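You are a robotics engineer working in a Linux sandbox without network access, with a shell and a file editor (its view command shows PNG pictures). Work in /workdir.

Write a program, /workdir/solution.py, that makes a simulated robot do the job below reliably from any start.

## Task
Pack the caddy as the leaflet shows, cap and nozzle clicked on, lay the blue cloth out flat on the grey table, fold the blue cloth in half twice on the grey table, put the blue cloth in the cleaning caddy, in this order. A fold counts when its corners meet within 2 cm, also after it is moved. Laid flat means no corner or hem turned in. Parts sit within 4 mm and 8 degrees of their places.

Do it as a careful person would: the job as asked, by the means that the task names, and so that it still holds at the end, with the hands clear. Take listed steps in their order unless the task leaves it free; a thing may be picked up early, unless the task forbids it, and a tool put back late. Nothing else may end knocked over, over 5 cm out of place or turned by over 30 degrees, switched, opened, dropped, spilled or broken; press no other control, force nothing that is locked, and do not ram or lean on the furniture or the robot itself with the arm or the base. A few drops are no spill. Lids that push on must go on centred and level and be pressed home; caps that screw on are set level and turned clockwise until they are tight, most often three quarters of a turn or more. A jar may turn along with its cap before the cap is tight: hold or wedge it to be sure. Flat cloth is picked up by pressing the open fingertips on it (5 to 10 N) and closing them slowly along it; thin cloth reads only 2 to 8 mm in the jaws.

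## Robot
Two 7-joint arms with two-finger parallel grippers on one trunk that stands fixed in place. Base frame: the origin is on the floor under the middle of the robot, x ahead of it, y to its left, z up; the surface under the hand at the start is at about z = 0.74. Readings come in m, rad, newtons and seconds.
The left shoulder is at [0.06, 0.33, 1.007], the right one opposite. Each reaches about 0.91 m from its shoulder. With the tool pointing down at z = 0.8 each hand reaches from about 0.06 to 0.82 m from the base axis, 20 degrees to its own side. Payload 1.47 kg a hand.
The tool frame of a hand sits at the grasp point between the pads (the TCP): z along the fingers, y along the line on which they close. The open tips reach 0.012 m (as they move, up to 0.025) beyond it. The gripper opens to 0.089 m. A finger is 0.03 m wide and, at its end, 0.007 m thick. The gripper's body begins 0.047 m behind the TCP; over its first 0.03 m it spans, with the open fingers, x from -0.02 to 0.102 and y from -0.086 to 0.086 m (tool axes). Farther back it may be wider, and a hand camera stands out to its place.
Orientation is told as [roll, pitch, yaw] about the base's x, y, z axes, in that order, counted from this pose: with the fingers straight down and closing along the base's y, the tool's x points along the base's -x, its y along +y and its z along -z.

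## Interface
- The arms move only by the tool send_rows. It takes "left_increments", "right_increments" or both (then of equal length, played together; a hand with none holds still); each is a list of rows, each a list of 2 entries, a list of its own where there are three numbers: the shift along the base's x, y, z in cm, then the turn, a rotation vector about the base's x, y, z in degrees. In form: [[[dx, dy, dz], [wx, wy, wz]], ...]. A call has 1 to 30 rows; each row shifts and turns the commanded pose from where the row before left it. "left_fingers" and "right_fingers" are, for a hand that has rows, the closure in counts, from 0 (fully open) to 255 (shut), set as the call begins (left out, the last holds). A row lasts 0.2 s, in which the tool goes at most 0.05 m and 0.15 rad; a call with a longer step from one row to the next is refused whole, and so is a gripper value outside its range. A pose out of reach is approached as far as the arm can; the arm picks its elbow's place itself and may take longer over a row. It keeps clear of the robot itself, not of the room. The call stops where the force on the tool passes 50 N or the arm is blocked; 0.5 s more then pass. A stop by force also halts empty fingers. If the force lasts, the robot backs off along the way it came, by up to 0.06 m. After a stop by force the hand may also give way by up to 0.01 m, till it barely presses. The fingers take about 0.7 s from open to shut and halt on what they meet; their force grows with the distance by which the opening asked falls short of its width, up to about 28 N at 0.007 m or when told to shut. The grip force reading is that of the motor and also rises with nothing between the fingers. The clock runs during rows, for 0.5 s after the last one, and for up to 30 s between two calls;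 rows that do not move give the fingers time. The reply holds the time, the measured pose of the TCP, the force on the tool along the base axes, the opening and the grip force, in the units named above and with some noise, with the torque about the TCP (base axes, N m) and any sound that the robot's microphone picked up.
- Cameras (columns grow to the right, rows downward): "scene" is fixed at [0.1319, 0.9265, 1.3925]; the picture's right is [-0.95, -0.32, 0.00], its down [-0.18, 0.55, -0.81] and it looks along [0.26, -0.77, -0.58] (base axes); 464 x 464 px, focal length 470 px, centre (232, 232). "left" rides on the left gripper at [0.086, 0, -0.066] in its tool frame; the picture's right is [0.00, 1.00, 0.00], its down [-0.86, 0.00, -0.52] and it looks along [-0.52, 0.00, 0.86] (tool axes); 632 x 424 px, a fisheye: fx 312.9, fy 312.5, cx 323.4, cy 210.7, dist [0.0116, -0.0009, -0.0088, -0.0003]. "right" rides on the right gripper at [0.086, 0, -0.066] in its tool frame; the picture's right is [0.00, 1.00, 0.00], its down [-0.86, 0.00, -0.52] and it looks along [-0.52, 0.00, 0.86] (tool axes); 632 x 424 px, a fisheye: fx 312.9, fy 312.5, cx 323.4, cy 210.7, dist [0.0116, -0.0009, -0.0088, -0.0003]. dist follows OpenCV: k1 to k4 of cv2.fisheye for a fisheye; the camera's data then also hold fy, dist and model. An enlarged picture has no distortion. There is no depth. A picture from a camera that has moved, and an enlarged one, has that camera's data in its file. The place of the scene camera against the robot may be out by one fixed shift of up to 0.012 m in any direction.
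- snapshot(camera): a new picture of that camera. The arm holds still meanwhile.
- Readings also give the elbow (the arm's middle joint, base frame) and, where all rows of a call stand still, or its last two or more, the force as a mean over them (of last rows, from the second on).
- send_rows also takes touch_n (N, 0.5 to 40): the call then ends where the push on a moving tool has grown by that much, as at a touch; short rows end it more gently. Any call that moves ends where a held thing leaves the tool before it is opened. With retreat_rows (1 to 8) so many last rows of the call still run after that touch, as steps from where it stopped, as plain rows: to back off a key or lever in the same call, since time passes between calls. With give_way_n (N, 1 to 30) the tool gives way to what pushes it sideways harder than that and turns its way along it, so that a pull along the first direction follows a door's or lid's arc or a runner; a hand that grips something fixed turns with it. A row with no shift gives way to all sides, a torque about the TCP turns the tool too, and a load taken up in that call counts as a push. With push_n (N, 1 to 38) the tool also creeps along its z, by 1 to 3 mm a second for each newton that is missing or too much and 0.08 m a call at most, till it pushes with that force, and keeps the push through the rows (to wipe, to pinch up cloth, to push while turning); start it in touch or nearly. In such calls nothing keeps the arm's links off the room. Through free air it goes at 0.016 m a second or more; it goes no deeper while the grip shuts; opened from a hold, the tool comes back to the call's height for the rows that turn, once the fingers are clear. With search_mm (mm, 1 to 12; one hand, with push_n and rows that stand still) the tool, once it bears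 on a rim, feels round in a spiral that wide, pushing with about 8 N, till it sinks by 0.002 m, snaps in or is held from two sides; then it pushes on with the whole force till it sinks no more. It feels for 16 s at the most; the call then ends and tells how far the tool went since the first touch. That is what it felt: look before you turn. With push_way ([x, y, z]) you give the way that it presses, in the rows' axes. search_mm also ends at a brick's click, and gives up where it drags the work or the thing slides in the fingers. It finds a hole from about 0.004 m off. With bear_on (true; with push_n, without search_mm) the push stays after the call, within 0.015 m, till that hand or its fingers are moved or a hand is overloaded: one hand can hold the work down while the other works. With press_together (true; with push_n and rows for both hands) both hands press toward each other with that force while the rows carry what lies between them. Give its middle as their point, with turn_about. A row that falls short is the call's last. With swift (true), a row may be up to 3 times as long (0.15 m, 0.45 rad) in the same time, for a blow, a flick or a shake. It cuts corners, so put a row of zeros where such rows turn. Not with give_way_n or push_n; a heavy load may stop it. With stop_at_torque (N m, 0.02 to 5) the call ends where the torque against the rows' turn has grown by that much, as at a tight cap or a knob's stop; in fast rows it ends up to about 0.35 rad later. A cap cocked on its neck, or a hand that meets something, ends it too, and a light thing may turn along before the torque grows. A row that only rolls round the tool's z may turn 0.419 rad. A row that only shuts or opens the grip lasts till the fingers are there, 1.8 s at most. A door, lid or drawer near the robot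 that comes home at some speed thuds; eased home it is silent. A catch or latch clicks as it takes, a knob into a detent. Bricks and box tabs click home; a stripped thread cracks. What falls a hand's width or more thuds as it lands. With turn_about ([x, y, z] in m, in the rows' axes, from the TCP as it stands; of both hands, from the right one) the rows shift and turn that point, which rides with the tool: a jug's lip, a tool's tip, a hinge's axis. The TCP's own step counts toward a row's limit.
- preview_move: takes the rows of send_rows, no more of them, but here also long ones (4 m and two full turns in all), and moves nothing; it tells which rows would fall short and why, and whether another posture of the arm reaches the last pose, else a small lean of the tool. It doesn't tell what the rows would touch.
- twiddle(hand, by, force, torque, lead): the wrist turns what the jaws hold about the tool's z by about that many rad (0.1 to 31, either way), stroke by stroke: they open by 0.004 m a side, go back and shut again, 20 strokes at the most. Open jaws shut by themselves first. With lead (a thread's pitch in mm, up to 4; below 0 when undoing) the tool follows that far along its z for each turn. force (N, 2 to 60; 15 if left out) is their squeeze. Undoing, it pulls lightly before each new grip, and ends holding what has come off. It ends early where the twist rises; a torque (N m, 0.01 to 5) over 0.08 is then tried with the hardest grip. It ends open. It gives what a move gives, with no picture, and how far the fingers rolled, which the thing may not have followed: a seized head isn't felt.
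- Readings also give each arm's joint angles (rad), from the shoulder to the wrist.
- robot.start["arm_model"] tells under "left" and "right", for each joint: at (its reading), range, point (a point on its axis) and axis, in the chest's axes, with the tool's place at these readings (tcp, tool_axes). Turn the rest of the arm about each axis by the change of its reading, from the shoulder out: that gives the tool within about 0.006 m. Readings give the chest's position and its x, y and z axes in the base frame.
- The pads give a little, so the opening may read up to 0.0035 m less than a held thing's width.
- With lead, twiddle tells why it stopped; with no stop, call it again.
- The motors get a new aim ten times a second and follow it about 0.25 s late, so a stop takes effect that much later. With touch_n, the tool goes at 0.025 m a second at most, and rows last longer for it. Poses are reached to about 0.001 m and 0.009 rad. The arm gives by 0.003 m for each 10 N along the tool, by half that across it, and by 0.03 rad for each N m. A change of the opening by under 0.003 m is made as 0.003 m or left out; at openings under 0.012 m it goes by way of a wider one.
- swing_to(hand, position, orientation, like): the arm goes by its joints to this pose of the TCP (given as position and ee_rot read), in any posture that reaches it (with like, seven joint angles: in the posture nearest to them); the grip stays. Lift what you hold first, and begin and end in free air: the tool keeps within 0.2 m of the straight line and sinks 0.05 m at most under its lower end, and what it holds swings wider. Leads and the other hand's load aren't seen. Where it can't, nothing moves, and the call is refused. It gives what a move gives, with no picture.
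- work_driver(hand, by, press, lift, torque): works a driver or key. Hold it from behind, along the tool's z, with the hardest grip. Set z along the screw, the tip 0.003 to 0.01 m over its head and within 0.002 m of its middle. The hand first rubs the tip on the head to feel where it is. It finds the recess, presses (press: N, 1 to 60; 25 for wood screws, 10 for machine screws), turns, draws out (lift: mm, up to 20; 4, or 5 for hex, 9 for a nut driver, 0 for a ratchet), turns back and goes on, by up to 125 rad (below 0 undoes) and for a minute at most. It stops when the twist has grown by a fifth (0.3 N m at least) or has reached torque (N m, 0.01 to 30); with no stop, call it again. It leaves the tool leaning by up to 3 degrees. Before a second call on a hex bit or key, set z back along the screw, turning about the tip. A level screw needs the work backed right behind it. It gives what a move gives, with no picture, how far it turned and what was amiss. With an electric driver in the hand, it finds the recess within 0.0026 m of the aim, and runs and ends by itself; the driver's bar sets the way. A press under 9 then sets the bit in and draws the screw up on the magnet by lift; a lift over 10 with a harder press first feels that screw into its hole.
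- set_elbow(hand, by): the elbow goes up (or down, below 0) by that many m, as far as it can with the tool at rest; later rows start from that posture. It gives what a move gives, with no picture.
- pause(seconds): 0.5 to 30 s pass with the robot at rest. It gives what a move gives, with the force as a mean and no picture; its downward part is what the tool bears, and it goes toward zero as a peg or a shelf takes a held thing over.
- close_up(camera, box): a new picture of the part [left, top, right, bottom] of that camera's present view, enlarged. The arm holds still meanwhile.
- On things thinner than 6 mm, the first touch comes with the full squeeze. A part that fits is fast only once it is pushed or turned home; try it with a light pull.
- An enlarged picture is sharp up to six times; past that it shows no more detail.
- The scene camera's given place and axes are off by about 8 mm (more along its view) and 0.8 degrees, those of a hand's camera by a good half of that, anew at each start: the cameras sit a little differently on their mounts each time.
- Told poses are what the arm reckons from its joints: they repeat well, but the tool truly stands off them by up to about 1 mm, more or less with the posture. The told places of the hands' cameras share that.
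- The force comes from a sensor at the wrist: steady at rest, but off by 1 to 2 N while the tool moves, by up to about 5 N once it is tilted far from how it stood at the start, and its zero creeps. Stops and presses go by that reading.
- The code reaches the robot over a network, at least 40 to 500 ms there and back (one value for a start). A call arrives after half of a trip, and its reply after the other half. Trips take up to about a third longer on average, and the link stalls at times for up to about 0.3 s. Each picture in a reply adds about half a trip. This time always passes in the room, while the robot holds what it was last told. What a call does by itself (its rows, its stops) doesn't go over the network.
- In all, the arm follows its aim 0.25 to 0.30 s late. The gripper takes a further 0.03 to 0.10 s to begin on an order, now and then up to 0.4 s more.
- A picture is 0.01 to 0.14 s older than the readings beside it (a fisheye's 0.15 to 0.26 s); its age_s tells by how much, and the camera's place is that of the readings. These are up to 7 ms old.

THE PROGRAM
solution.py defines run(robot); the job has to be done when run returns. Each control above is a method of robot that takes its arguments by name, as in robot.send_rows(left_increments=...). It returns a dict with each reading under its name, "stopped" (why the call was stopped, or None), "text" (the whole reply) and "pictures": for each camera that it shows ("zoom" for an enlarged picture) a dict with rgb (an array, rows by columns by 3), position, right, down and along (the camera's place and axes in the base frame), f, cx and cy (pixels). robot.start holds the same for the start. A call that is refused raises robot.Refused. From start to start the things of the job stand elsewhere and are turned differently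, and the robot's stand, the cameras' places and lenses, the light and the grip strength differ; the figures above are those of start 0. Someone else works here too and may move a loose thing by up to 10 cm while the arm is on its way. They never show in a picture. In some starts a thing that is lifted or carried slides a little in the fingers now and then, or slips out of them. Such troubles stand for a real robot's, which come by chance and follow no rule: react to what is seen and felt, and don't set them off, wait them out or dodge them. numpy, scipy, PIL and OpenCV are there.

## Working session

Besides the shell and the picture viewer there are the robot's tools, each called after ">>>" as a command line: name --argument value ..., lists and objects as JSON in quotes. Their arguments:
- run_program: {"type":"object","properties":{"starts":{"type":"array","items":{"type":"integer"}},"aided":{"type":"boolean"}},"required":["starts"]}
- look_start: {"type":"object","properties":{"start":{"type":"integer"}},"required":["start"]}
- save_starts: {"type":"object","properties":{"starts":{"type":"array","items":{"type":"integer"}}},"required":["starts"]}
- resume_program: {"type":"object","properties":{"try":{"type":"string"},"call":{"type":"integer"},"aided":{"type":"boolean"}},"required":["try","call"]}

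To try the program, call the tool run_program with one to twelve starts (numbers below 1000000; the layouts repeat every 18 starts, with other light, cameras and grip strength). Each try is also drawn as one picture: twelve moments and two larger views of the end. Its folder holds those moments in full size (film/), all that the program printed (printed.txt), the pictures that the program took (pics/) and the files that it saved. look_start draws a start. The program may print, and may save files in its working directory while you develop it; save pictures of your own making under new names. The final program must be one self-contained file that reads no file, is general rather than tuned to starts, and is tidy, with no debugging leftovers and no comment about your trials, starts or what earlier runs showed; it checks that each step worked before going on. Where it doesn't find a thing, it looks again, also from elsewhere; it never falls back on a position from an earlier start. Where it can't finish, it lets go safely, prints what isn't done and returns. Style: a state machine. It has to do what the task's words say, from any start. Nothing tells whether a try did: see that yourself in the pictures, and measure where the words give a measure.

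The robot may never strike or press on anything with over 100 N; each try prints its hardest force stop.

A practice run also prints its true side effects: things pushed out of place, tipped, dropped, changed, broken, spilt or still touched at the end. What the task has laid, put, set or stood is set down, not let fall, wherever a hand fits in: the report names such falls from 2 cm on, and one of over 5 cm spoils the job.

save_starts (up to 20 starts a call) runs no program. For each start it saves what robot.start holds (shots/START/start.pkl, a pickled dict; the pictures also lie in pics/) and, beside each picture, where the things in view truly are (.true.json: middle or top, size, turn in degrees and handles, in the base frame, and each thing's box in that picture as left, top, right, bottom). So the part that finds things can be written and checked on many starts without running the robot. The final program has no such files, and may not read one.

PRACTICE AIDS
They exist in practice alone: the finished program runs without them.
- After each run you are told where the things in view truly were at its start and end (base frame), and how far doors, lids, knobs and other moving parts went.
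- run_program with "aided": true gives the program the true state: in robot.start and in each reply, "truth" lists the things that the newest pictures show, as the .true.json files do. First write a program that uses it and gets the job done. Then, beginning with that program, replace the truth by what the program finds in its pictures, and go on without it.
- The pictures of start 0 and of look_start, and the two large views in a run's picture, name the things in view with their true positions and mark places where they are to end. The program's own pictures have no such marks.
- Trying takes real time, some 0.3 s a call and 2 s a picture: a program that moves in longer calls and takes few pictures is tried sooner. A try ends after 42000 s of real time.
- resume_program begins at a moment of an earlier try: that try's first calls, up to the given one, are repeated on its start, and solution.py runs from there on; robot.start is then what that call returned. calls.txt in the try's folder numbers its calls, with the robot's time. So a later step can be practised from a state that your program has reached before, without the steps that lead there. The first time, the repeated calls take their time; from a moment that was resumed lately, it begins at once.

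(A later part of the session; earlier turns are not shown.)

```bash
cd /workdir; cat src/a_base.py
```

```text
from collections import Counter
from dataclasses import dataclass, replace
from functools import cached_property
from itertools import product

import cv2
import numpy as np
from scipy.ndimage import gaussian_filter1d, maximum_filter1d
from scipy.spatial.transform import Rotation

HANDS = ("left", "right")
SIDE = {"left": 1, "right": -1}
UP = np.array([0.0, 0.0, 1.0])
TOOL_DOWN = np.diag([-1.0, 1.0, -1.0])
FULL_GAP = 0.0887
TABLE, BOARD_TOP, CADDY_TOP, HOLE_FLOOR = 0.74, 0.758, 0.769, 0.745
NEAR_EDGE, FAR_EDGE = 0.2, 0.78


# ---------------------------------------------------------------- geometry

def unit(v):
    v = np.asarray(v, float)
    return v / np.maximum(np.linalg.norm(v, axis=-1, keepdims=True), 1e-12)


def turn(rotvec):
    return cv2.Rodrigues(np.asarray(rotvec, float))[0]


def rotvec(matrix):
    return Rotation.from_matrix(matrix).as_rotvec()


def angle(a, b):
    return float(np.arccos(np.clip(unit(a) @ unit(b), -1.0, 1.0)))


def heading(azimuth):
    return np.array([np.cos(azimuth), np.sin(azimuth), 0.0])


def azimuth_of(v):
    return float(np.arctan2(v[1], v[0]))


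def at_height(point, z):
    return np.array([point[0], point[1], z])


def tool_axes(camera_side, lean=0.0):
    """Fingers down with the camera towards that azimuth; a positive lean lifts the camera."""
    x = heading(camera_side)
    return np.column_stack([x, np.cross(-UP, x), -UP]) @ turn([0.0, lean, 0.0])


def tip_length(gap):
    """How far the fingertips reach beyond the TCP at that opening."""
    return float(np.sqrt(0.055 ** 2 - (gap / 2 - 0.008) ** 2) - 0.0289)


def other(hand):
    return "left" if hand == "right" else "right"


# ---------------------------------------------------------------- the arms

class Arm:
    """Kinematics of one arm, from the model that the robot hands out; it works on many poses at once."""

    def __init__(self, start, hand):
        model = start["arm_model"][hand]
        chest, axes = np.array(start["chest position"]), np.array(start["chest axes"])
        self.zero = np.array(model["at"])
        self.points = np.array(model["point"]) @ axes + chest
        self.axes = unit(np.array(model["axis"]) @ axes)
        self.skews = np.cross(np.eye(3), self.axes[:, None])
        self.tcp = np.array(model["tcp"]) @ axes + chest
        self.tool = Rotation.from_matrix((np.array(model["tool_axes"]) @ axes).T).as_matrix()
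        self.shoulder = self.points[0]
        self.low, self.high = np.array(model["range"]).T
        self.low[[3, 5]], self.high[5] = (0.7, -1.2), 2.7

    def forward(self, q):
        R, t = np.tile(np.eye(3), (len(q), 1, 1)), np.zeros((len(q), 3))
        points, axes = np.empty((2, len(q), 7, 3))
        for i, skew in enumerate(self.skews):
            points[:, i], axes[:, i] = R @ self.points[i] + t, R @ self.axes[i]
            by = (q[:, i] - self.zero[i])[:, None, None]
            R = R @ (np.eye(3) + np.sin(by) * skew + (1 - np.cos(by)) * skew @ skew)
            t = points[:, i] - R @ self.points[i]
        return R @ self.tcp + t, R @ self.tool, points, axes

    def postures(self, p, R):
        """Joint angles for poses, with the elbow up and the wrist bent down; not a number where out of reach."""
        away = p - 0.25 * R[..., 2] - self.shoulder
        q = np.tile([0.0, 0.0, 0.0, 1.9, 0.0, 1.24, 0.0], (len(p), 1))
        q[:, 0] = np.arctan2(away[:, 1], away[:, 0])
        _, tool, _, axes = self.forward(q)
        across = unit(R[..., 1] - R[:, 2:, 1] * (R[..., 2] - UP) / np.minimum(R[:, 2:, 2] - 1, -0.1))
        q[:, 6] = np.arctan2((np.cross(tool[..., 1], across) * axes[:, 6]).sum(1), (tool[..., 1] * across).sum(1))
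        todo = np.flatnonzero(np.linalg.norm(away, axis=1) < 0.73)
        solved = np.zeros(len(p), bool)
        for _ in range(20):
            if not len(todo):
                break
            tcp, tool, points, axes = self.forward(q[todo])
            error = np.c_[p[todo] - tcp, 0.25 * rotvec(R[todo] @ tool.transpose(0, 2, 1)), -0.05 * q[todo, 2]]
            J = np.dstack([np.cross(axes, tcp[:, None] - points), 0.25 * axes, 0 * axes[..., :1]])
            J[:, 2, 6] = 0.05
            step = np.linalg.solve(J @ J.transpose(0, 2, 1) + 2e-4 * np.eye(7), J @ error[..., None])[..., 0]
            q[todo] += step * np.minimum(1.0, 0.6 / (np.abs(step).max(1, keepdims=True) + 1e-9))
            q[:, :6] = np.clip(q[:, :6], self.low[:6], self.high[:6])
            solved[todo] = np.abs(error[:, :6]).max(1) < 5e-4
            todo = todo[~solved[todo]]
        q[:, 6] = (q[:, 6] + np.pi) % (2 * np.pi) - np.pi
        return np.where(solved[:, None], q, np.nan)

    def posture(self, p, R):
        return self.postures(np.array([p], float), np.array([R]))[0]

    def track(self, q, path):
        """The postures that the arm passes through on rows, where it always moves its joints as little as it can."""
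        postures = [q]
        for (p, R), share in product(path, (0.5, 1.0)):
            tcp, tool, points, axes = (a[0] for a in self.forward(postures[-1][None]))
            J = np.c_[np.cross(axes, tcp - points), axes]
            error = share * np.r_[p - tcp, rotvec(R @ tool.T)]
            postures.append(postures[-1] + J @ np.linalg.solve(J.T @ J + 1e-4 * np.eye(6), error))
        return np.array(postures)

    def elbow(self, q):
        return self.forward(q[None])[2][0, 3]

    def spine(self, q):
        """Points along the arm from the shoulder to the hand."""
        joints = self.forward(np.nan_to_num(q))[2]
        return np.concatenate([np.linspace(joints[:, a], joints[:, b], 6, axis=1) for a, b in ((0, 3), (3, 5), (5, 6))], 1)

    def slack(self, q):
        """Room left in the tightest joint, in rad; below zero where the pose can't be held."""
        return np.nan_to_num(np.minimum(q - self.low, self.high - q).min(-1), nan=-1.0)


class Body:
    """Moves the two arms and keeps the newest readings."""

    STEP, TURN = 0.048, 0.145

    def __init__(self, robot):
        self.robot = robot
        self.reading = robot.start
        self.arms = {hand: Arm(robot.start, hand) for hand in HANDS}

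    def call(self, name, **arguments):
        reply = getattr(self.robot, name)(**arguments)
        if "left_position" in reply:
            self.reading = reply
        return reply

    def pose(self, hand):
        R = Rotation.from_euler("xyz", self.reading[hand + "_ee_rot"]).as_matrix() @ TOOL_DOWN
        return np.array(self.reading[hand + "_position"]), R

    def at(self, hand):
        return np.array(self.reading[hand + "_position"])

    def joints(self, hand):
        return np.array(self.reading[hand + "_joint angles"])

    def gap(self, hand):
        return self.reading[hand + "_finger_gap"]

    def force(self, hand):
        return np.array(self.reading[hand + "_force"])

    def follow(self, paths, gaps=None, **options):
        """Plays lists of poses, a row each; gaps sets the jaws' openings as it begins."""
        count = max(len(path) for path in paths.values())
        rows = {}
        for hand, path in paths.items():
            poses = [self.pose(hand)] + list(path) + [path[-1]] * (count - len(path))
            rows[hand] = [[(100 * (b[0] - a[0])).tolist(), np.degrees(rotvec(b[1] @ a[1].T)).tolist()]
                          for a, b in zip(poses, poses[1:])]
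        for first in range(0, count, 30):
            arguments = {hand + "_increments": rows[hand][first:first + 30] for hand in rows}
            for hand, gap in (gaps or {}).items():
                arguments[hand + "_fingers"] = int(np.clip(round(255 * (1 - gap / FULL_GAP)), 0, 255))
            reply = self.call("send_rows", **arguments, **options)
            if reply["stopped"]:
                break
        return reply

    def line(self, start, end, count):
        swing = rotvec(end[1] @ start[1].T)
        return [(start[0] + s * (end[0] - start[0]), turn(s * swing) @ start[1])
                for s in np.arange(1, count + 1) / count]

    def rows_needed(self, start, end, step):
        return max(1, int(np.ceil(max(np.linalg.norm(end[0] - start[0]) / step,
                                      np.linalg.norm(rotvec(end[1] @ start[1].T)) / self.TURN))))

    def through(self, routes, step=STEP):
        """Rows along straight legs through the given poses, the hands keeping pace leg by leg."""
        paths = {hand: [] for hand in routes}
        last = {hand: self.pose(hand) for hand in routes}
        for leg in range(max(len(route) for route in routes.values())):
            ends = {hand: route[min(leg, len(route) - 1)] for hand, route in routes.items()}
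            ends = {hand: (np.asarray(p, float), last[hand][1] if R is None else R) for hand, (p, R) in ends.items()}
            count = max(self.rows_needed(last[hand], ends[hand], step) for hand in routes)
            for hand in routes:
                paths[hand] += self.line(last[hand], ends[hand], count)
            last = ends
        return paths

    def rows_along(self, hand, poses, step=STEP):
        """Rows at an even pace along a chain of poses, keeping its sharp corners."""
        poses = [self.pose(hand)] + poses
        path, kept = [], poses[0]
        for pose, after in zip(poses[1:], poses[2:] + [None]):
            straight = after is not None and angle(pose[0] - kept[0], after[0] - pose[0]) < 0.5
            if not (straight and self.rows_needed(kept, after, step) == 1) and not np.allclose(pose[0], kept[0], atol=1e-6):
                path, kept = path + self.line(kept, pose, self.rows_needed(kept, pose, step)), pose
        return path

    def move(self, hand, p, R=None, gap=None, step=STEP, **options):
        return self.follow(self.through({hand: [(p, R)]}, step), None if gap is None else {hand: gap}, **options)

    def still(self, hands, rows, gaps=None, **options):
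        return self.follow({hand: [self.pose(hand)] * rows for hand in hands}, gaps, **options)

    def way_round(self, hand, p, R, pieces=10):
        """Poses on the way to a pose that keep the joints off their stops."""
        arm, now = self.arms[hand], self.joints(hand)
        goal = arm.posture(p, R)
        if np.isnan(goal[0]):
            return self.line(self.pose(hand), (p, R), pieces)
        shares = np.arange(pieces + 1)[:, None] / pieces
        places, turns, _, _ = arm.forward(now + shares * (goal - now))
        places[:, 2] = self.at(hand)[2] + shares[:, 0] * (p[2] - self.at(hand)[2])
        return list(zip(places[1:-1], turns[1:-1])) + [(p, R)]

    def keeps_posture(self, hand, path):
        """Whether those rows leave the elbow up and the joints off their stops."""
        arm = self.arms[hand]
        passed, usual = arm.track(self.joints(hand), path), arm.posture(*path[-1])
        return np.isnan(usual[0]) or (np.abs(passed[4:, [0, 6]]).max(initial=0) < arm.high[0] - 0.02
                                      and arm.slack(passed[-1]) > min(0.15, arm.slack(usual) - 0.08)
                                      and arm.elbow(passed[-1])[2] > arm.elbow(usual)[2] - 0.1)

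    def swing(self, hand, p, R):
        """Goes by the joints into the usual posture for a pose, and tells whether the robot would."""
        like, orientation = self.arms[hand].posture(p, R), Rotation.from_matrix(R @ TOOL_DOWN).as_euler("xyz")
        try:
            return not np.isnan(like[0]) and not self.call("swing_to", hand=hand, position=np.asarray(p).tolist(),
                                                           orientation=orientation.tolist(), like=like.tolist())["stopped"]
        except self.robot.Refused:
            return False

    def is_at(self, hand, p, R, within=0.003):
        now, turned = self.pose(hand)
        return np.linalg.norm(now - p) < within and np.linalg.norm(rotvec(R @ turned.T)) < 12 * within
```

```bash
cd /workdir; cat exp/c1.py exp/full.py exp/cl.py exp/rs.py exp/r7.py; cat src/dev.py src/dev2.py; cat mkp.sh lc.sh lg.sh t/ed.py t/vs.py
```

```text
def ti(v): return np.round(1000*np.asarray(v)).astype(int)
def CT():
    t=truth('blue cloth'); return (np.array(t['own_corners']),t) if t else (None,None)
def cloth_line():
    C,t=CT()
    if C is None: return ''
    d=lambda i,j:np.linalg.norm(C[i]-C[j]); sp=max(d(i,j) for i in range(4) for j in range(4))
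    s='open %.2f top %d '%(t['lies_open'],1000*(t['top_z']-.74))
    if sp<.1: m=at_height(C.mean(0),C[:,2].min()); return s+'SPREAD xy %d 3d %d %s at %s'%(1000*max(np.linalg.norm((p-q)[:2]) for p in C for q in C),1000*sp,ti(C-m).tolist(),ti(m))
    for a,b,c,e in((0,3,1,2),(0,1,3,2)):
        if d(a,b)+d(c,e)<.15: return s+'MISS %d %d %s %s'%(1000*d(a,b),1000*d(c,e),ti(C[b]-C[a]),ti(C[e]-C[c]))
    return s+'C %s'%ti(C-[0,0,.74]).tolist()
def cerr(c):
    C,t=CT()
    if c is None: return 'None'
    if C is None: return '?'
    e=np.linalg.norm((C-c.point)[:,:2],axis=1); return ('C%d%s'%(e.argmin(),ti(c.point-C[e.argmin()])[:2]) if e.min()<.025 else '--')+' s%.2f'%c.score
wrap(Folder,'see_corner',lambda s,r,h,*a:say('      corner',h,cerr(r),'#%d'%_N[0]))
def _quad(s,q,*a): say('      quad',None if q is None else 'len %s dents %s tips %s %s'%(ti(q.lengths),ti(q.dents),ti(np.linalg.norm(q.tips-q.points,axis=1)),[cerr(Corner(p,0,0))[:-6] for p in q.points]),'#%d'%_N[0])
wrap(Folder,'look_at_folded',_quad)
def _pm(s,r,o,l,rr,way):
    if r>-.3: say('      pair %.2f way %d'%(r,way),cerr(l),'/',cerr(rr),'hem %d'%(way*(o.index_of(l.point)-o.index_of(rr.point))%len(o.points)))
wrap(Folder,'pair_merit',_pm)
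wrap(Folder,'holds_cloth',lambda s,r,hs:say('      holds',[(h[0],round(1000*s.body.gap(h),1),round(float(s.body.at(h)[2]),4)) for h in hs]))
wrap(ClothPlanner,'strip_place',lambda s,r,*a:say('      strip',r.middle-.087*r.out,'turn %d'%np.degrees(azimuth_of(-r.out))))
wrap(ClothPlanner,'stowing',lambda s,r,*a:say('      stow way %d own %s cam %d ease %.2f'%(np.degrees(azimuth_of(r[1])),np.sign(s.room.slabs[CADDY].own(s.room.slabs[CADDY].centre+r[1]))[:2],np.degrees(azimuth_of(r[0][0][1][:,0])),s.ease([{'right':r[0]}],.04)[0])))
wrap(Folder,'choose_corner',lambda s,r,*a:say('      single',r,*[(h,cerr(c),'end',ti(s.hem_end)[:2],'to',ti(s.unrolling[-1][0])) for h,(c,_) in s.grips.items() if r]))
wrap(Folder,'find_hem_end',lambda s,r:say('      hemend',r.__name__,[(h[0],cerr(c)) for h,(c,_) in s.grips.items()],'#%d'%_N[0]))
wrap(ClothPlanner,'flat_place',lambda s,r,way:say('      flat',ti(r[0].middle)[:2],'room %d'%(1000*r[1])) if way>0 else None)
CLOTHLIM=[4,260]
def drive2(job,state,stop=None):
    try:
        while state and state.__name__!=stop:
            b=job.body; n=state.__name__
            if n=='after_packing': job.t0=b.reading['time_s']
            if hasattr(job,'t0'):
                say('#%d t=%.0f real=%.0f %s'%(_N[0],b.reading['time_s'],time.time()-_T0,n.upper()),'gaps %.1f %.1f apart %d'%(1000*b.gap('left'),1000*b.gap('right'),1000*np.linalg.norm(b.at('left')-b.at('right'))),cloth_line())
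                if b.reading['time_s']-job.t0>CLOTHLIM[1] or job.attempts['find two corners of the cloth']>CLOTHLIM[0]: raise GiveUp('dev limit')
            else:
                h=job.trip.hand if job.trip else 'left'
                say('#%d t=%.1f real=%.0f %s %s | %s %s gap %.1f'%(_N[0],b.reading['time_s'],time.time()-_T0,n.upper(),getattr(job.part,'name',''),h[0],b.at(h),1000*b.gap(h)))
                if b.reading['time_s']>LIMIT[0] or sum(job.attempts.values())>LIMIT[1] or any(v>LIMIT[2] for k,v in job.attempts.items() if k.startswith('find')):
                    say('GIVEUP dev limit',dict(job.attempts)); print('RIGID LIMIT',job.part.name)
                    if job.held is not None: raise GiveUp('holding')
                    state=job.after_packing; continue
            try: state=state()
            except GiveUp as e:
                if hasattr(job,'t0'): raise
                say('GIVEUP',e); print('GIVEUP',e); state=job.after_packing
    except GiveUp as e: say('GIVEUP',e); print('GIVEUP',e)
    finally: pickle.dump(_VIEWS,open('views.pkl','wb'))
    print(len(job.room.packed),'packed',job.steps_done,'done t=%.0f'%job.body.reading['time_s'],cloth_line()[:60])
class ClothOnly(Folder):
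    def next_part(self): return self.after_packing
wrap(Outline,'square_corner',lambda s,r,*a:say('      square',cerr(r),'#%d'%_N[0]))
def rep(j,tag): say('      REP',tag,'gap %.1f z %.3f'%(1000*j.body.gap('right'),j.body.at('right')[2]),cloth_line())
class Patter(Folder):
    def push_to_edge(self):
        if START%2==0 and not self.attempts['pat']:
            self.attempts['pat']+=1; c=self.open_corner(); f=np.cross(self.open_side,UP); R=tool_axes(azimuth_of(self.open_side))
            p=at_height(c.point-.009*f-.017*self.open_side,TABLE+tip_length(0)+.007); self.travel({'left':overhead(.42,.3)})
            self.hover({'right':(p,R)},0); self.go({'right':[(p+.03*UP,R),(p,R),(p,R),(p,R)]},.015); rep(self,'patting'); self.shift(['right'],[.03*UP,.1*UP],.02); rep(self,'patted'); return self.check_second_fold
        return Folder.push_to_edge(self)
CLOTHLIM[:]=[4,300]
def experiment(robot):
    j=Patter(robot); drive2(j,j.look_round)
def experiment(robot):
    j=ClothOnly(robot); drive2(j,j.look_round)
def restore(robot,run,cls):
    d='/workdir/runs/%s/'%run; V=pickle.load(open(d+'views.pkl','rb')); calls=pickle.load(open(d+'calls.pkl','rb'))
    if 'arm_model' not in robot.start: robot.start['arm_model']=pickle.load(open('/workdir/shots/0/start.pkl','rb'))['arm_model']
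    robot.start.setdefault('pictures',{})['scene']=robot.snapshot(camera='scene')['pictures']['scene']
    j=cls(robot); _LAST[0]=robot.start
    for n,h,tool,gap,m,g,T in V: j.cameras.mounts[h],j.cameras.greys[h]=m,g
    for h in HANDS: j.cameras.lenses[h]=View(j.cameras.picture(h),j.body.pose(h),j.cameras.mounts[h],j.cameras.greys[h])
    for c in calls:
        for slab,name in((CADDY,'cleaning caddy'),(BOARD,'parts board')):
            t=truth(name,c[3]) if c[3].get('truth') else None
            if t and slab not in j.room.slabs: j.room.lay(Laid(slab,at_height(t['centre'],slab.top),np.radians(t['yaw'])))
    j.cloth_centre=at_height(truth('blue cloth')['centre'],TABLE); j.room.cloth_top=TABLE+.03; j.t0=j.body.reading['time_s']
    return j
def pack_virtual(j):
    for q in PARTS: j.room.parts[q]=seat_of(q,j.room); j.room.packed.add(q)
def slide(j,q,over):
    h='left'; fwd=q.normal(-heading(0)); c0=q.centre; z=TABLE+tip_length(FULL_GAP)+.0015; R=tool_axes(0)
    far=[q.corner(heading(a)).point for a in(.8,-.8)]; near=[q.corner(-heading(a)).point for a in(.8,-.8)]
    depth=((far[0]+far[1]-near[0]-near[1])/2)@-fwd; mid=(far[0]+far[1])/2; R0=tool_axes(azimuth_of(-fwd))
    p=at_height(mid-.027*fwd,z); j.hover({h:(p,R0)}); j.go({h:[(p+.02*UP,R0),(p,R0),(p,R0)]},.02)
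    end=np.array([NEAR_EDGE-over+depth+.015,mid[1]+.5*fwd[1]*(mid[0]-.36),z]); touch=at_height(mid-.015*fwd,z)
    j.go({h:[(touch,R0),(touch+.6*(end-touch),R),(end,R)]},.012); say('depth',depth); rep(j,'pushed')
    j.shift([h],[.012*heading(0),.012*heading(0)+.12*UP])
def edge_grip(j,corner,lean=38,gap=.06,inside=.011,pics=True):
    b=j.body; h='right'; f=heading(0); R=turn(np.radians(lean)*np.cross(f,UP))@tool_axes(-np.pi/2); y=corner[1]+inside; xc=corner[0]
    def pose(x,z,g=gap): return by_tip(np.array([x,y,z]),R,g,-f),R
    t=np.tan(np.radians(lean)); x1=xc-.003; zlow=.726
    j.travel({h:pose(x1-.03,.82)},gaps={h:gap})
    j.go({h:[pose(x1-.012,.76),pose(x1-.002,.746)]},.02)
    j.go({h:[pose(x1,.7415),pose(min(x1+(.7415-zlow)*t+.002,.196),zlow),pose(.197,zlow+.002)]},.005,touch_n=4); say('tip',mm(b.at(h)-pose(.197,zlow+.002)[0])); rep(j,'under')
    if pics: j.cameras.look(h,corner,.05)
    j.go({h:[pose(.1975,.742),pose(.203,.744)]},.006); rep(j,'raised')
    if pics: j.cameras.look(h,corner,.05)
    for g in(.04,.02,0): j.go({h:[pose(.203,.744,max(g,.006))]},gap=g)
    rep(j,'shut')
    if pics: j.cameras.look(h,corner,.05)
    return R
def stow(j,R,tilt=40,back=25,pics=True):
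    b=j.body; h='right'; f=heading(0); p=b.at(h); V=tool_axes(-np.pi/2,np.radians(tilt)); d=unit([1,1,0])
    j.go({h:[(p+.03*UP+.005*f,R),(p+.15*UP+.08*d,V),(p+.28*UP+.15*d,V)]},.03); rep(j,'up')
    if pics: zoom(b,'scene',b.at(h)-.1*UP,70)
    caddy=j.room.slabs[CADDY]; tray=caddy.place([0,-.045,0]); L=.225; opts=[]
    for x,flip in product((1,-1),repeat=2):
        way=unit(caddy.place([x,-1,0])-caddy.centre); R1=tool_axes(azimuth_of(way)+flip*np.pi/2,np.radians(tilt)); end=tray+(.124-.03)*way; z=.765+L; aside=.02*unit(tray-caddy.centre)
        R2=turn(np.radians(back)*np.cross(UP,way))@R1; R2=R2 if R2[:,2]@way<0 else turn(-np.radians(back)*np.cross(UP,way))@R1
        opts.append(([(at_height(end+t*way+a*aside,zz),r) for t,zz,a,r in[(-L-.01,z+.05,1,R1),(-L-.01,z,1,R1),(-L+.02,z-.025,1,R1),(-L+.07,z-.06,.8,R1),(-.03,.815,0,R2),(.005,.785,0,R2)]],way,(x,flip)))
    eases=j.planner().ease([{h:o[0]} for o in opts],.04); route,way,y=opts[int(np.argmax(eases))]; say('eases',eases,[o[2] for o in opts])
    b.follow({h:b.rows_along(h,b.way_round(h,*route[0]),.035)}); b.still([h],2); rep(j,'over')
    j.go({h:route},.025); rep(j,'in')
    if pics: j.cameras.look(h)
    j.shift([h],[.012*way+.004*UP,.03*way+.03*UP,.03*way+.08*UP],.015,.035); rep(j,'released')
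    j.travel({h:overhead(*tray[:2],1.08,20)},gaps={h:FULL_GAP}); j.outline(h,tray,.17); rep(j,'end')
def experiment(robot):
    j=restore(robot,'025_start%d'%START,Folder); b=j.body; pack_virtual(j); rep(j,'start')
    slide(j,j.look_at_folded(.15),.017); j.cloth_centre=at_height(truth('blue cloth')['centre'],TABLE)
    corner=j.look_at_folded(.15).corner(unit([-1,-1,0])).point; say('corner',corner); j.travel({'left':overhead(.42,.36)})
    stow(j,edge_grip(j,corner)); pickle.dump(_VIEWS,open('views.pkl','wb'))

# ---- dev helpers
import time, pickle, traceback
np.set_printoptions(precision=4,suppress=True,linewidth=220)
_LOG=open('log.txt','w'); _T0=time.time(); _N=[0]; _CALLS=[]; _LAST=[None]
def say(*a):
    print(*a,file=_LOG); _LOG.flush()
_call=Body.call
def _logged(self,name,**k):
    r=_call(self,name,**k); _N[0]+=1; _LAST[0]=r
    _CALLS.append((_N[0],name,k,{a:b for a,b in r.items() if a not in('pictures',)},None))
    if r.get('stopped'): say('   #%d %s STOP %s'%(_N[0],name,r['stopped'][:110]))
    extra=[l for l in r['text'].split('\n') if not l.startswith(('left_','right_','chest','time_s','left joints','right joints','taken')) and 'of its own' not in l and 'stops so far' not in l and l[:40]!=(r.get('stopped') or '')[:40] and l.strip()]
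    if extra: say('   #%d %s TEXT %s'%(_N[0],name,' | '.join(extra)[:300]))
    return r
Body.call=_logged
def show(b,tag,hands=HANDS):
    r=b.reading
    say('#%d t=%.1f real=%.0f %s'%(_N[0],r['time_s'],time.time()-_T0,tag),*['| %s %s F%s gap %.4f gf %.0f'%(h[0],r[h+'_position'],r[h+'_force'],r[h+'_finger_gap'],r[h+'_grip_force']) for h in hands])
def truth(name,r=None):
    for t in (r or _LAST[0]).get('truth',[]):
        if t['name']==name and 'centre' in t: return t
def zoom(b,cam,point,half):
    v=View(b.robot.start['pictures'][cam]); u=v.pixels(point)
    if cam!='scene':
        p0,R0=np.array(b.robot.start[cam+'_position']),Rotation.from_euler('xyz',b.robot.start[cam+'_ee_rot']).as_matrix()@TOOL_DOWN
        p,R=b.pose(cam); u=v.pixels(p0+R0@R.T@(np.asarray(point)-p))
    H,W=v.rgb.shape[:2]; u=np.clip(u,half,[W-half,H-half])
    return b.call('close_up',camera=cam,box=[int(u[0]-half),int(u[1]-half),int(u[0]+half),int(u[1]+half)])
def dump(): pickle.dump(_CALLS,open('calls.pkl','wb'))
import os
START=int(os.getcwd().split('start')[-1].split('_')[0])
def layout(robot):
    c=truth('blue cloth',robot.start)['centre']
    C=[[0.446,-0.007],[0.441,0.025],[0.444,-0.023],[0.359,-0.024],[0.41,0.029],[0.45,0.09],[0.413,-0.066],[0.484,-0.026],[0.444,-0.012],[0.418,0.067],[0.441,0.042],[0.369,-0.01],[0.493,-0.031],[0.392,-0.056],[0.391,0.142],[0.462,0.008],[0.454,-0.088],[0.444,-0.077]]
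    return int(np.argmin(np.linalg.norm(np.array(C)-c[:2],axis=1)))
def run(robot):
    try: experiment(robot)
    except Exception: say(traceback.format_exc()); print(traceback.format_exc()[-300:])
    dump()

# ---- dev wrappers
TN={SPRAY:'screen spray',BLOWER:'air blower',CAP:'spray cap',NOZZLE:'blower nozzle',BRUSH:'keyboard brush'}
def mm(v): return np.round(1000*np.asarray(v),1)
def err(p):
    t=truth(TN[p.part]) if p is not None else None
    if p is None: return 'None'
    return '%s s%.2f %s t%.1f'%(p.part.name,p.score,p.centre,np.degrees(p.tilt))+(' ERR%s T%d'%(mm(p.centre-t['centre']),t['tilt']) if t else '')
_VIEWS=[]
def wrap(cls,name,after):
    f=getattr(cls,name)
    def g(self,*a,**k):
        r=f(self,*a,**k); after(self,r,*a,**k); return r
    g.__name__=name; setattr(cls,name,g)
def hold(h): return 'az%d ln%d c%.2f o%d'%(np.degrees(azimuth_of(np.cross(UP,h.R[:,1])))%360,np.degrees(np.arctan2(h.R[2,0],-h.R[2,2])),h.cost,1000*h.opening)
def trip(t): return 'NO PLAN' if t is None else '%s g%d/%d %.2f: %s > %s'%(t.hand,np.degrees(t.grip.slant),1000*t.grip.height,t.cost,hold(t.pick),hold(t.place))+(' FINAL' if t.final else ' @%.2f,%.2f'%tuple(t.target.centre[:2]))
wrap(Packer,'plan',lambda s,r:say('      plan',trip(r)))
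wrap(Packer,'see_part',lambda s,r,*a:say('      see',err(r)))
_sh=Packer.see_held
def _see_held(s,v):
    n=s.in_hand(); r=_sh(s,v); say('      held nominal',err(n),'| fit',err(r),'d_tool',mm((r.centre-n.centre)@v.tool[1]),'dang %.1f'%np.degrees(angle(r.axis,n.axis))); return r
Packer.see_held=_see_held
wrap(Packer,'press',lambda s,r,h,f,*a,**k:say('      press',f,k,'z %.4f'%s.body.at(h)[2],'F',s.body.force(h),'gap %.1f'%(1000*s.body.gap(h)),s.clicked,(truth(TN[s.part]) or {}).get('centre')))
wrap(Worker,'change_posture',lambda s,r,h,*a:say('      change_posture',h,s.body.at(h),s.body.joints(h)))
def _seat(s,r,v):
    t=truth('cleaning caddy'); l=s.room.slabs[CADDY]; line='      seat %s caddy s%.2f'%(r,l.score)
    if t and s.part in HOLES: line+=' hole ERR%s'%mm(l.place([*HOLES[s.part][:2],0])-Laid(CADDY,at_height(t['centre'],.769),np.radians(t['yaw'])).place([*HOLES[s.part][:2],0]))
    if s.part in BASES: line+=' base '+err(s.room.parts[BASES[s.part][0]])
    say(line)
wrap(Packer,'see_seat',_seat)
wrap(Packer,'feel_down',lambda s,r,h,*a:say('      down %.1f'%(1000*r),'F',s.body.force(h)))
wrap(Packer,'is_seated',lambda s,r,p:say('      seated',r,err(p),'off',mm(p.centre-seat_of(p.part,s.room).centre)) if np.linalg.norm(p.centre-seat_of(p.part,s.room).centre)<.05 else None)
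wrap(Worker,'see_slab',lambda s,r,slab,v:say('      slab',slab.colour,r,*([s.room.slabs[slab].centre,round(np.degrees(s.room.slabs[slab].yaw)),'%.2f'%s.room.slabs[slab].score] if r else [])))
wrap(Worker,'see_parts',lambda s,r,v:say('      parts',' | '.join(err(p) for k,p in s.room.parts.items() if k not in s.room.packed)))
wrap(Cameras,'calibrate',lambda s,r,h:say('      calib',h,mm(s.mounts[h][:3]),np.degrees(s.mounts[h][3:]).round(2),'met %.2f'%r[1],s.greys[h]))
def _travel(s,r,goals,*a,**k):
    for h,(p,R) in goals.items():
        if not r: say('      NOT ARRIVED',h,mm(s.body.at(h)-p),'q',s.body.joints(h),'want',s.body.arms[h].posture(p,R))
wrap(Worker,'travel',_travel)
def _look(s,v,h,*a,**k): _VIEWS.append((_N[0],h,v.tool,v.gap,s.mounts[h],s.greys[h],_LAST[0].get('truth')))
wrap(Cameras,'look',_look)
LIMIT=[480,70,4]
def drive(job,state):
    try:
        while state:
            h=job.trip.hand if getattr(job,'trip',None) else 'left'; b=job.body
            say('#%d t=%.1f real=%.0f %s %s | %s %s gap %.1f'%(_N[0],b.reading['time_s'],time.time()-_T0,state.__name__.upper(),getattr(job.part,'name',''),h[0],b.at(h),1000*b.gap(h)))
            if b.reading['time_s']>LIMIT[0] or sum(job.attempts.values())>LIMIT[1] or any(v>LIMIT[2] for k,v in job.attempts.items() if k.startswith('find')): raise GiveUp('dev limit %s'%dict(job.attempts))
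            state=state()
    except GiveUp as e: say('GIVEUP',e); print('GIVEUP',e)
    finally: pickle.dump(_VIEWS,open('views.pkl','wb'))
#!/bin/bash
cd /workdir; cat src/a_base.py src/b_*.py src/c_parts.py src/d_room.py src/e_*.py src/f_*.py src/g_*.py src/h_*.py src/dev.py src/dev2.py "$@" 2>/dev/null > solution.py; python3 -m py_compile solution.py
#!/bin/bash
# lc.sh run [from] [lines] [cols]
sed -n "/${2:-AFTER_PACKING}/,\$p" runs/$1/log.txt | grep -v "slab\|calib\|the force on the tool changed" | head -${3:-70} | sed -E 's/ real=[0-9]+//; s/, /,/g; s/ +/ /g; s/(0\.[0-9]{3})[0-9]/\1/g' | cut -c1-${4:-170}
#!/bin/bash
# lg.sh run from_regex [count]
grep -v "parts \|slab\|calib\|the force on the tool changed" runs/$1/log.txt | sed -n "/$2/,\$p" | head -${3:-40} | sed -E 's/ real=[0-9]+//; s/ +/ /g; s/(0\.[0-9]{3})[0-9]/\1/g' | cut -c1-${4:-190}
def sub(f,a,b,n=1):
    s=open(f).read(); assert s.count(a)>=1,(f,a); open(f,'w').write(s.replace(a,b) if n==0 else s.replace(a,b,n))
def func(f,name,new):
    """replace a def (method or function) by new text"""
    import re
    s=open(f).read(); m=re.search(r'^( *)def %s\('%name,s,re.M); assert m,(f,name); ind=len(m.group(1)); lines=s[m.start():].split('\n'); k=1
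    while k<len(lines) and (not lines[k].strip() or len(lines[k])-len(lines[k].lstrip())>ind): k+=1
    while not lines[k-1].strip(): k-=1
    open(f,'w').write(s[:m.start()]+new.strip('\n')+'\n'+'\n'.join(lines[k:]))
A,B,C,D,E,F,G,H=['/workdir/src/'+n+'.py' for n in('a_base','b_sight','c_parts','d_room','e_plan','f_cloth','g_pack','h_fold')]
exec(open('/workdir/t/ld.py').read())
# vs.py cols size run:n,n ...
cols,size=int(sys.argv[1]),int(sys.argv[2]); ims=[]
for a in sys.argv[3:]:
    run,ns=a.split(':'); V=views(run); keys=sorted(V)
    for n in ns.split(','):
        n=int(n); n=keys[n] if n<0 else n
        if n not in V: print('no',n,keys); continue
        v,T=V[n]; im=plain(v,size); k=size/max(v.size)
        for i,c in enumerate(T.get('blue cloth',{}).get('own_corners',[])):
            q=v.pixels(c)*k; cv2.circle(im,(int(q[0]),int(q[1])),2,(0,0,255),-1); cv2.putText(im,str(i),(int(q[0])+3,int(q[1])-3),0,.4,(0,255,255))
        ims.append(label(im,run[4:].replace('start','')+':%d'%n))
tile(ims,cols)
```

```bash
cd /workdir; cat src/d_room.py
```

```text
# ---------------------------------------------------------------- what stands in the way

CELL = 0.0025
GRID = np.dstack([*np.meshgrid(np.arange(440) * CELL - 0.1, np.arange(760) * CELL - 1.0), np.full((760, 440), TABLE)])


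def to_cells(points):
    return (np.asarray(points)[..., :2] - GRID[0, 0, :2]) / CELL


def look_up(image, points):
    cells = np.clip(np.rint(to_cells(points)), 0, np.array(image.shape[::-1]) - 1).astype(int)
    return image[cells[..., 1], cells[..., 0]]


def paint(image, points, value):
    cv2.fillConvexPoly(image, cv2.convexHull(np.int32(16 * to_cells(points).reshape(-1, 2))), float(value), shift=4)
    return image


def widened(image, margin):
    width = 2 * round(margin / CELL) + 1
    shape = cv2.MORPH_ELLIPSE if width < 20 else cv2.MORPH_RECT
    return cv2.dilate(image, cv2.getStructuringElement(shape, (width, width)) if width > 3 else np.ones((3, 3)))


class Room:
    """What stands on the table, as far as it has been seen, and how high it reaches."""

    def __init__(self, shoulders):
        self.slabs, self.parts, self.packed = {}, {}, set()
        self.cloth, self.cloth_top = np.zeros(GRID.shape[:2], bool), TABLE + 0.075
        x, y = GRID[..., 0], GRID[..., 1]
        basket, desk = 0.1 * ((x > 0.69) & (y < -0.2)), 0.2 * ((x > 0.6) & (y < -0.7))
        robot = 0.33 * ((x < 0.03) & (np.abs(y) < 0.4))
        self.fixed = np.float32(TABLE + np.max([basket, desk, robot], axis=0))
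        for shoulder in shoulders:
            paint(self.fixed, shoulder + 0.07 * SPOKES, 0.92)

    def lay(self, laid):
        """Notes a slab's new place; the packed parts go along with the caddy."""
        old = self.slabs.get(laid.slab)
        for part in self.packed if laid.slab is CADDY else ():
            placed = self.parts[part]
            shift = laid.place(old.own(placed.centre)) - placed.centre
            self.parts[part] = placed.moved(shift * [1, 1, 0], turn((laid.yaw - old.yaw) * UP))
        self.slabs[laid.slab] = laid

    def doubt(self, placed):
        """How much it counts against a sighting that it is far from where the part was last seen, or from the board."""
        known = self.parts.get(placed.part, self.slabs.get(BOARD))
        return 0.0 if known is None else 0.6 * min(np.linalg.norm((placed.centre - known.centre)[:2]), 0.4) ** 1.5

    def floors(self):
        """The height of the table and of the wooden things on it."""
        image = np.full(GRID.shape[:2], TABLE, np.float32)
        for slab, laid in self.slabs.items():
            paint(image, laid.place(slab.outline), slab.top)
            for hollow in slab.pockets + [[x, y, 0] + radius * SPOKES for x, y, radius in slab.holes]:
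                paint(image, laid.place(hollow), HOLE_FLOOR)
        return image

    def supports(self, point, radius):
        """The heights that a part near that point may rest at."""
        around = point + radius * np.linspace(0, 1, 7)[:, None, None] * SPOKES
        heights = {round(float(height), 3) for height in np.unique(look_up(self.floors(), around))}
        return sorted(heights | (set(np.arange(TABLE + 0.01, self.cloth_top, 0.02)) if self.on_cloth(point) else set()))

    def on_cloth(self, point):
        return look_up(self.cloth, point + 0.03 * SPOKES).mean() > 0.45

    def bears(self, placed, within):
        """Whether there is something at the right height under the part's weight."""
        foot = placed.centre[2] - placed.part.rise(placed.axis)
        weight = placed.at(placed.part.length * (0.35 if placed.part is NOZZLE else 0.5))
        if placed.part is BRUSH and placed.axis[2] > 0.9 and abs(foot - HOLE_FLOOR) > 0.003:
            return False
        return self.on_cloth(weight) or bool((np.abs(np.array(self.supports(weight, within)) - foot) < 0.003).any())

    def heights(self, but=(), leaflet_from=0.74, with_cloth=True):
        leaflet = TABLE + np.clip(1.4 * (GRID[..., 0] - leaflet_from), 0, 0.3) * (GRID[..., 1] < 0.27)
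        inward = CELL * cv2.distanceTransform(np.uint8(self.cloth), cv2.DIST_L2, 5)
        cloth = np.minimum(TABLE + 0.004 * self.cloth + 1.5 * inward, self.cloth_top if with_cloth else TABLE)
        image = np.float32(np.max([self.floors(), self.fixed, leaflet, cloth], axis=0))
        for slab, laid in self.slabs.items():
            if slab.pegs:
                paint(image, min(laid.place(slab.pegs), key=lambda peg: peg[0]) + 0.004 * SPOKES, slab.top + 0.009)
        for rings in (placed.rings() for part, placed in self.parts.items() if part not in but):
            for pair in zip(rings, rings[1:]):
                image = np.maximum(image, paint(np.zeros_like(image), np.array(pair), np.max(pair, axis=(0, 1))[2]))
        return image

    def hides(self, view, but=None):
        """Where the packed parts stand in a picture."""
        covers = [self.parts[part].cover(view) for part in self.packed if part is not but]
        width = 2 * round(0.002 / view.grain(view.on_level(view.size / 2, TABLE))) + 1
        return cv2.dilate(np.uint8(np.any(covers + [0 * view.fingers], axis=0)), np.ones((width, width))) > 0

    def see_cloth(self, view):
        level = GRID + 0.015 * UP
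        shown = view.sample(view.fingers, level) < 0.5
        blue = np.uint8(view.sample(view.coloured("blue") & view.on_table, level) > 0.5)
        self.cloth[shown] = cv2.morphologyEx(blue, cv2.MORPH_OPEN, np.ones((3, 3)))[shown] > 0


def box_points(xs, ys, zs, spacing):
    return np.array(list(product(*(np.linspace(a, b, int(abs(b - a) / spacing) + 2) for a, b in (xs, ys, zs)))))


def hand_shape(narrow, wide):
    """Points on the fingers and on the rest of the hand, in the tool frame, over a range of openings."""
    tip, inner, outer = tip_length(narrow), narrow / 2, wide / 2
    fingers = box_points((-0.015, 0.015), (inner, outer + 0.0075), (tip - 0.04, tip), 0.009)
    rest = np.r_[box_points((-0.02, 0.02), (outer, outer + 0.042), (-0.075, tip - 0.046), 0.02),
                 box_points((-0.02, 0.102), (0.0, 0.025), (-0.09, -0.047), 0.024),
                 box_points((-0.038, 0.038), (0.0, 0.05), (-0.15, -0.08), 0.026),
                 box_points((-0.042, 0.042), (0.0, 0.04), (-0.29, -0.17), 0.03)]
    return tuple(np.r_[points, points * [1, -1, 1]] for points in (fingers, rest))


class Obstacles:
    """Heights round the table, widened by several margins, and how far a hand keeps above them."""

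    def __init__(self, heights):
        self.maps = {margin: widened(heights, margin) for margin in (0.0025, 0.008, 0.02, 0.045)}

    def above(self, points, margin):
        return (points[..., 2] - look_up(self.maps[margin], points)).min(-1)

    def clearance(self, p, R, points, margin):
        """For each pose, the least height over the obstacles of points that ride with the tool."""
        return self.above(p[:, None] + points @ R.transpose(0, 2, 1), margin)

    def arm_clearance(self, arm, q):
        """The least height over the obstacles of the forearm and of the wrist with its motors."""
        _, _, joints, axes = arm.forward(np.nan_to_num(q))
        wrist, across = joints[:, 5], 0.08 * axes[:, 5]
        ends = (joints[:, 3], wrist), (joints[:, 6] - 0.06 * axes[:, 6], wrist), (wrist - across, wrist + across)
        return self.above(np.concatenate([np.linspace(*pair, 4, axis=1) for pair in ends], axis=1), 0.045) - 0.055
```

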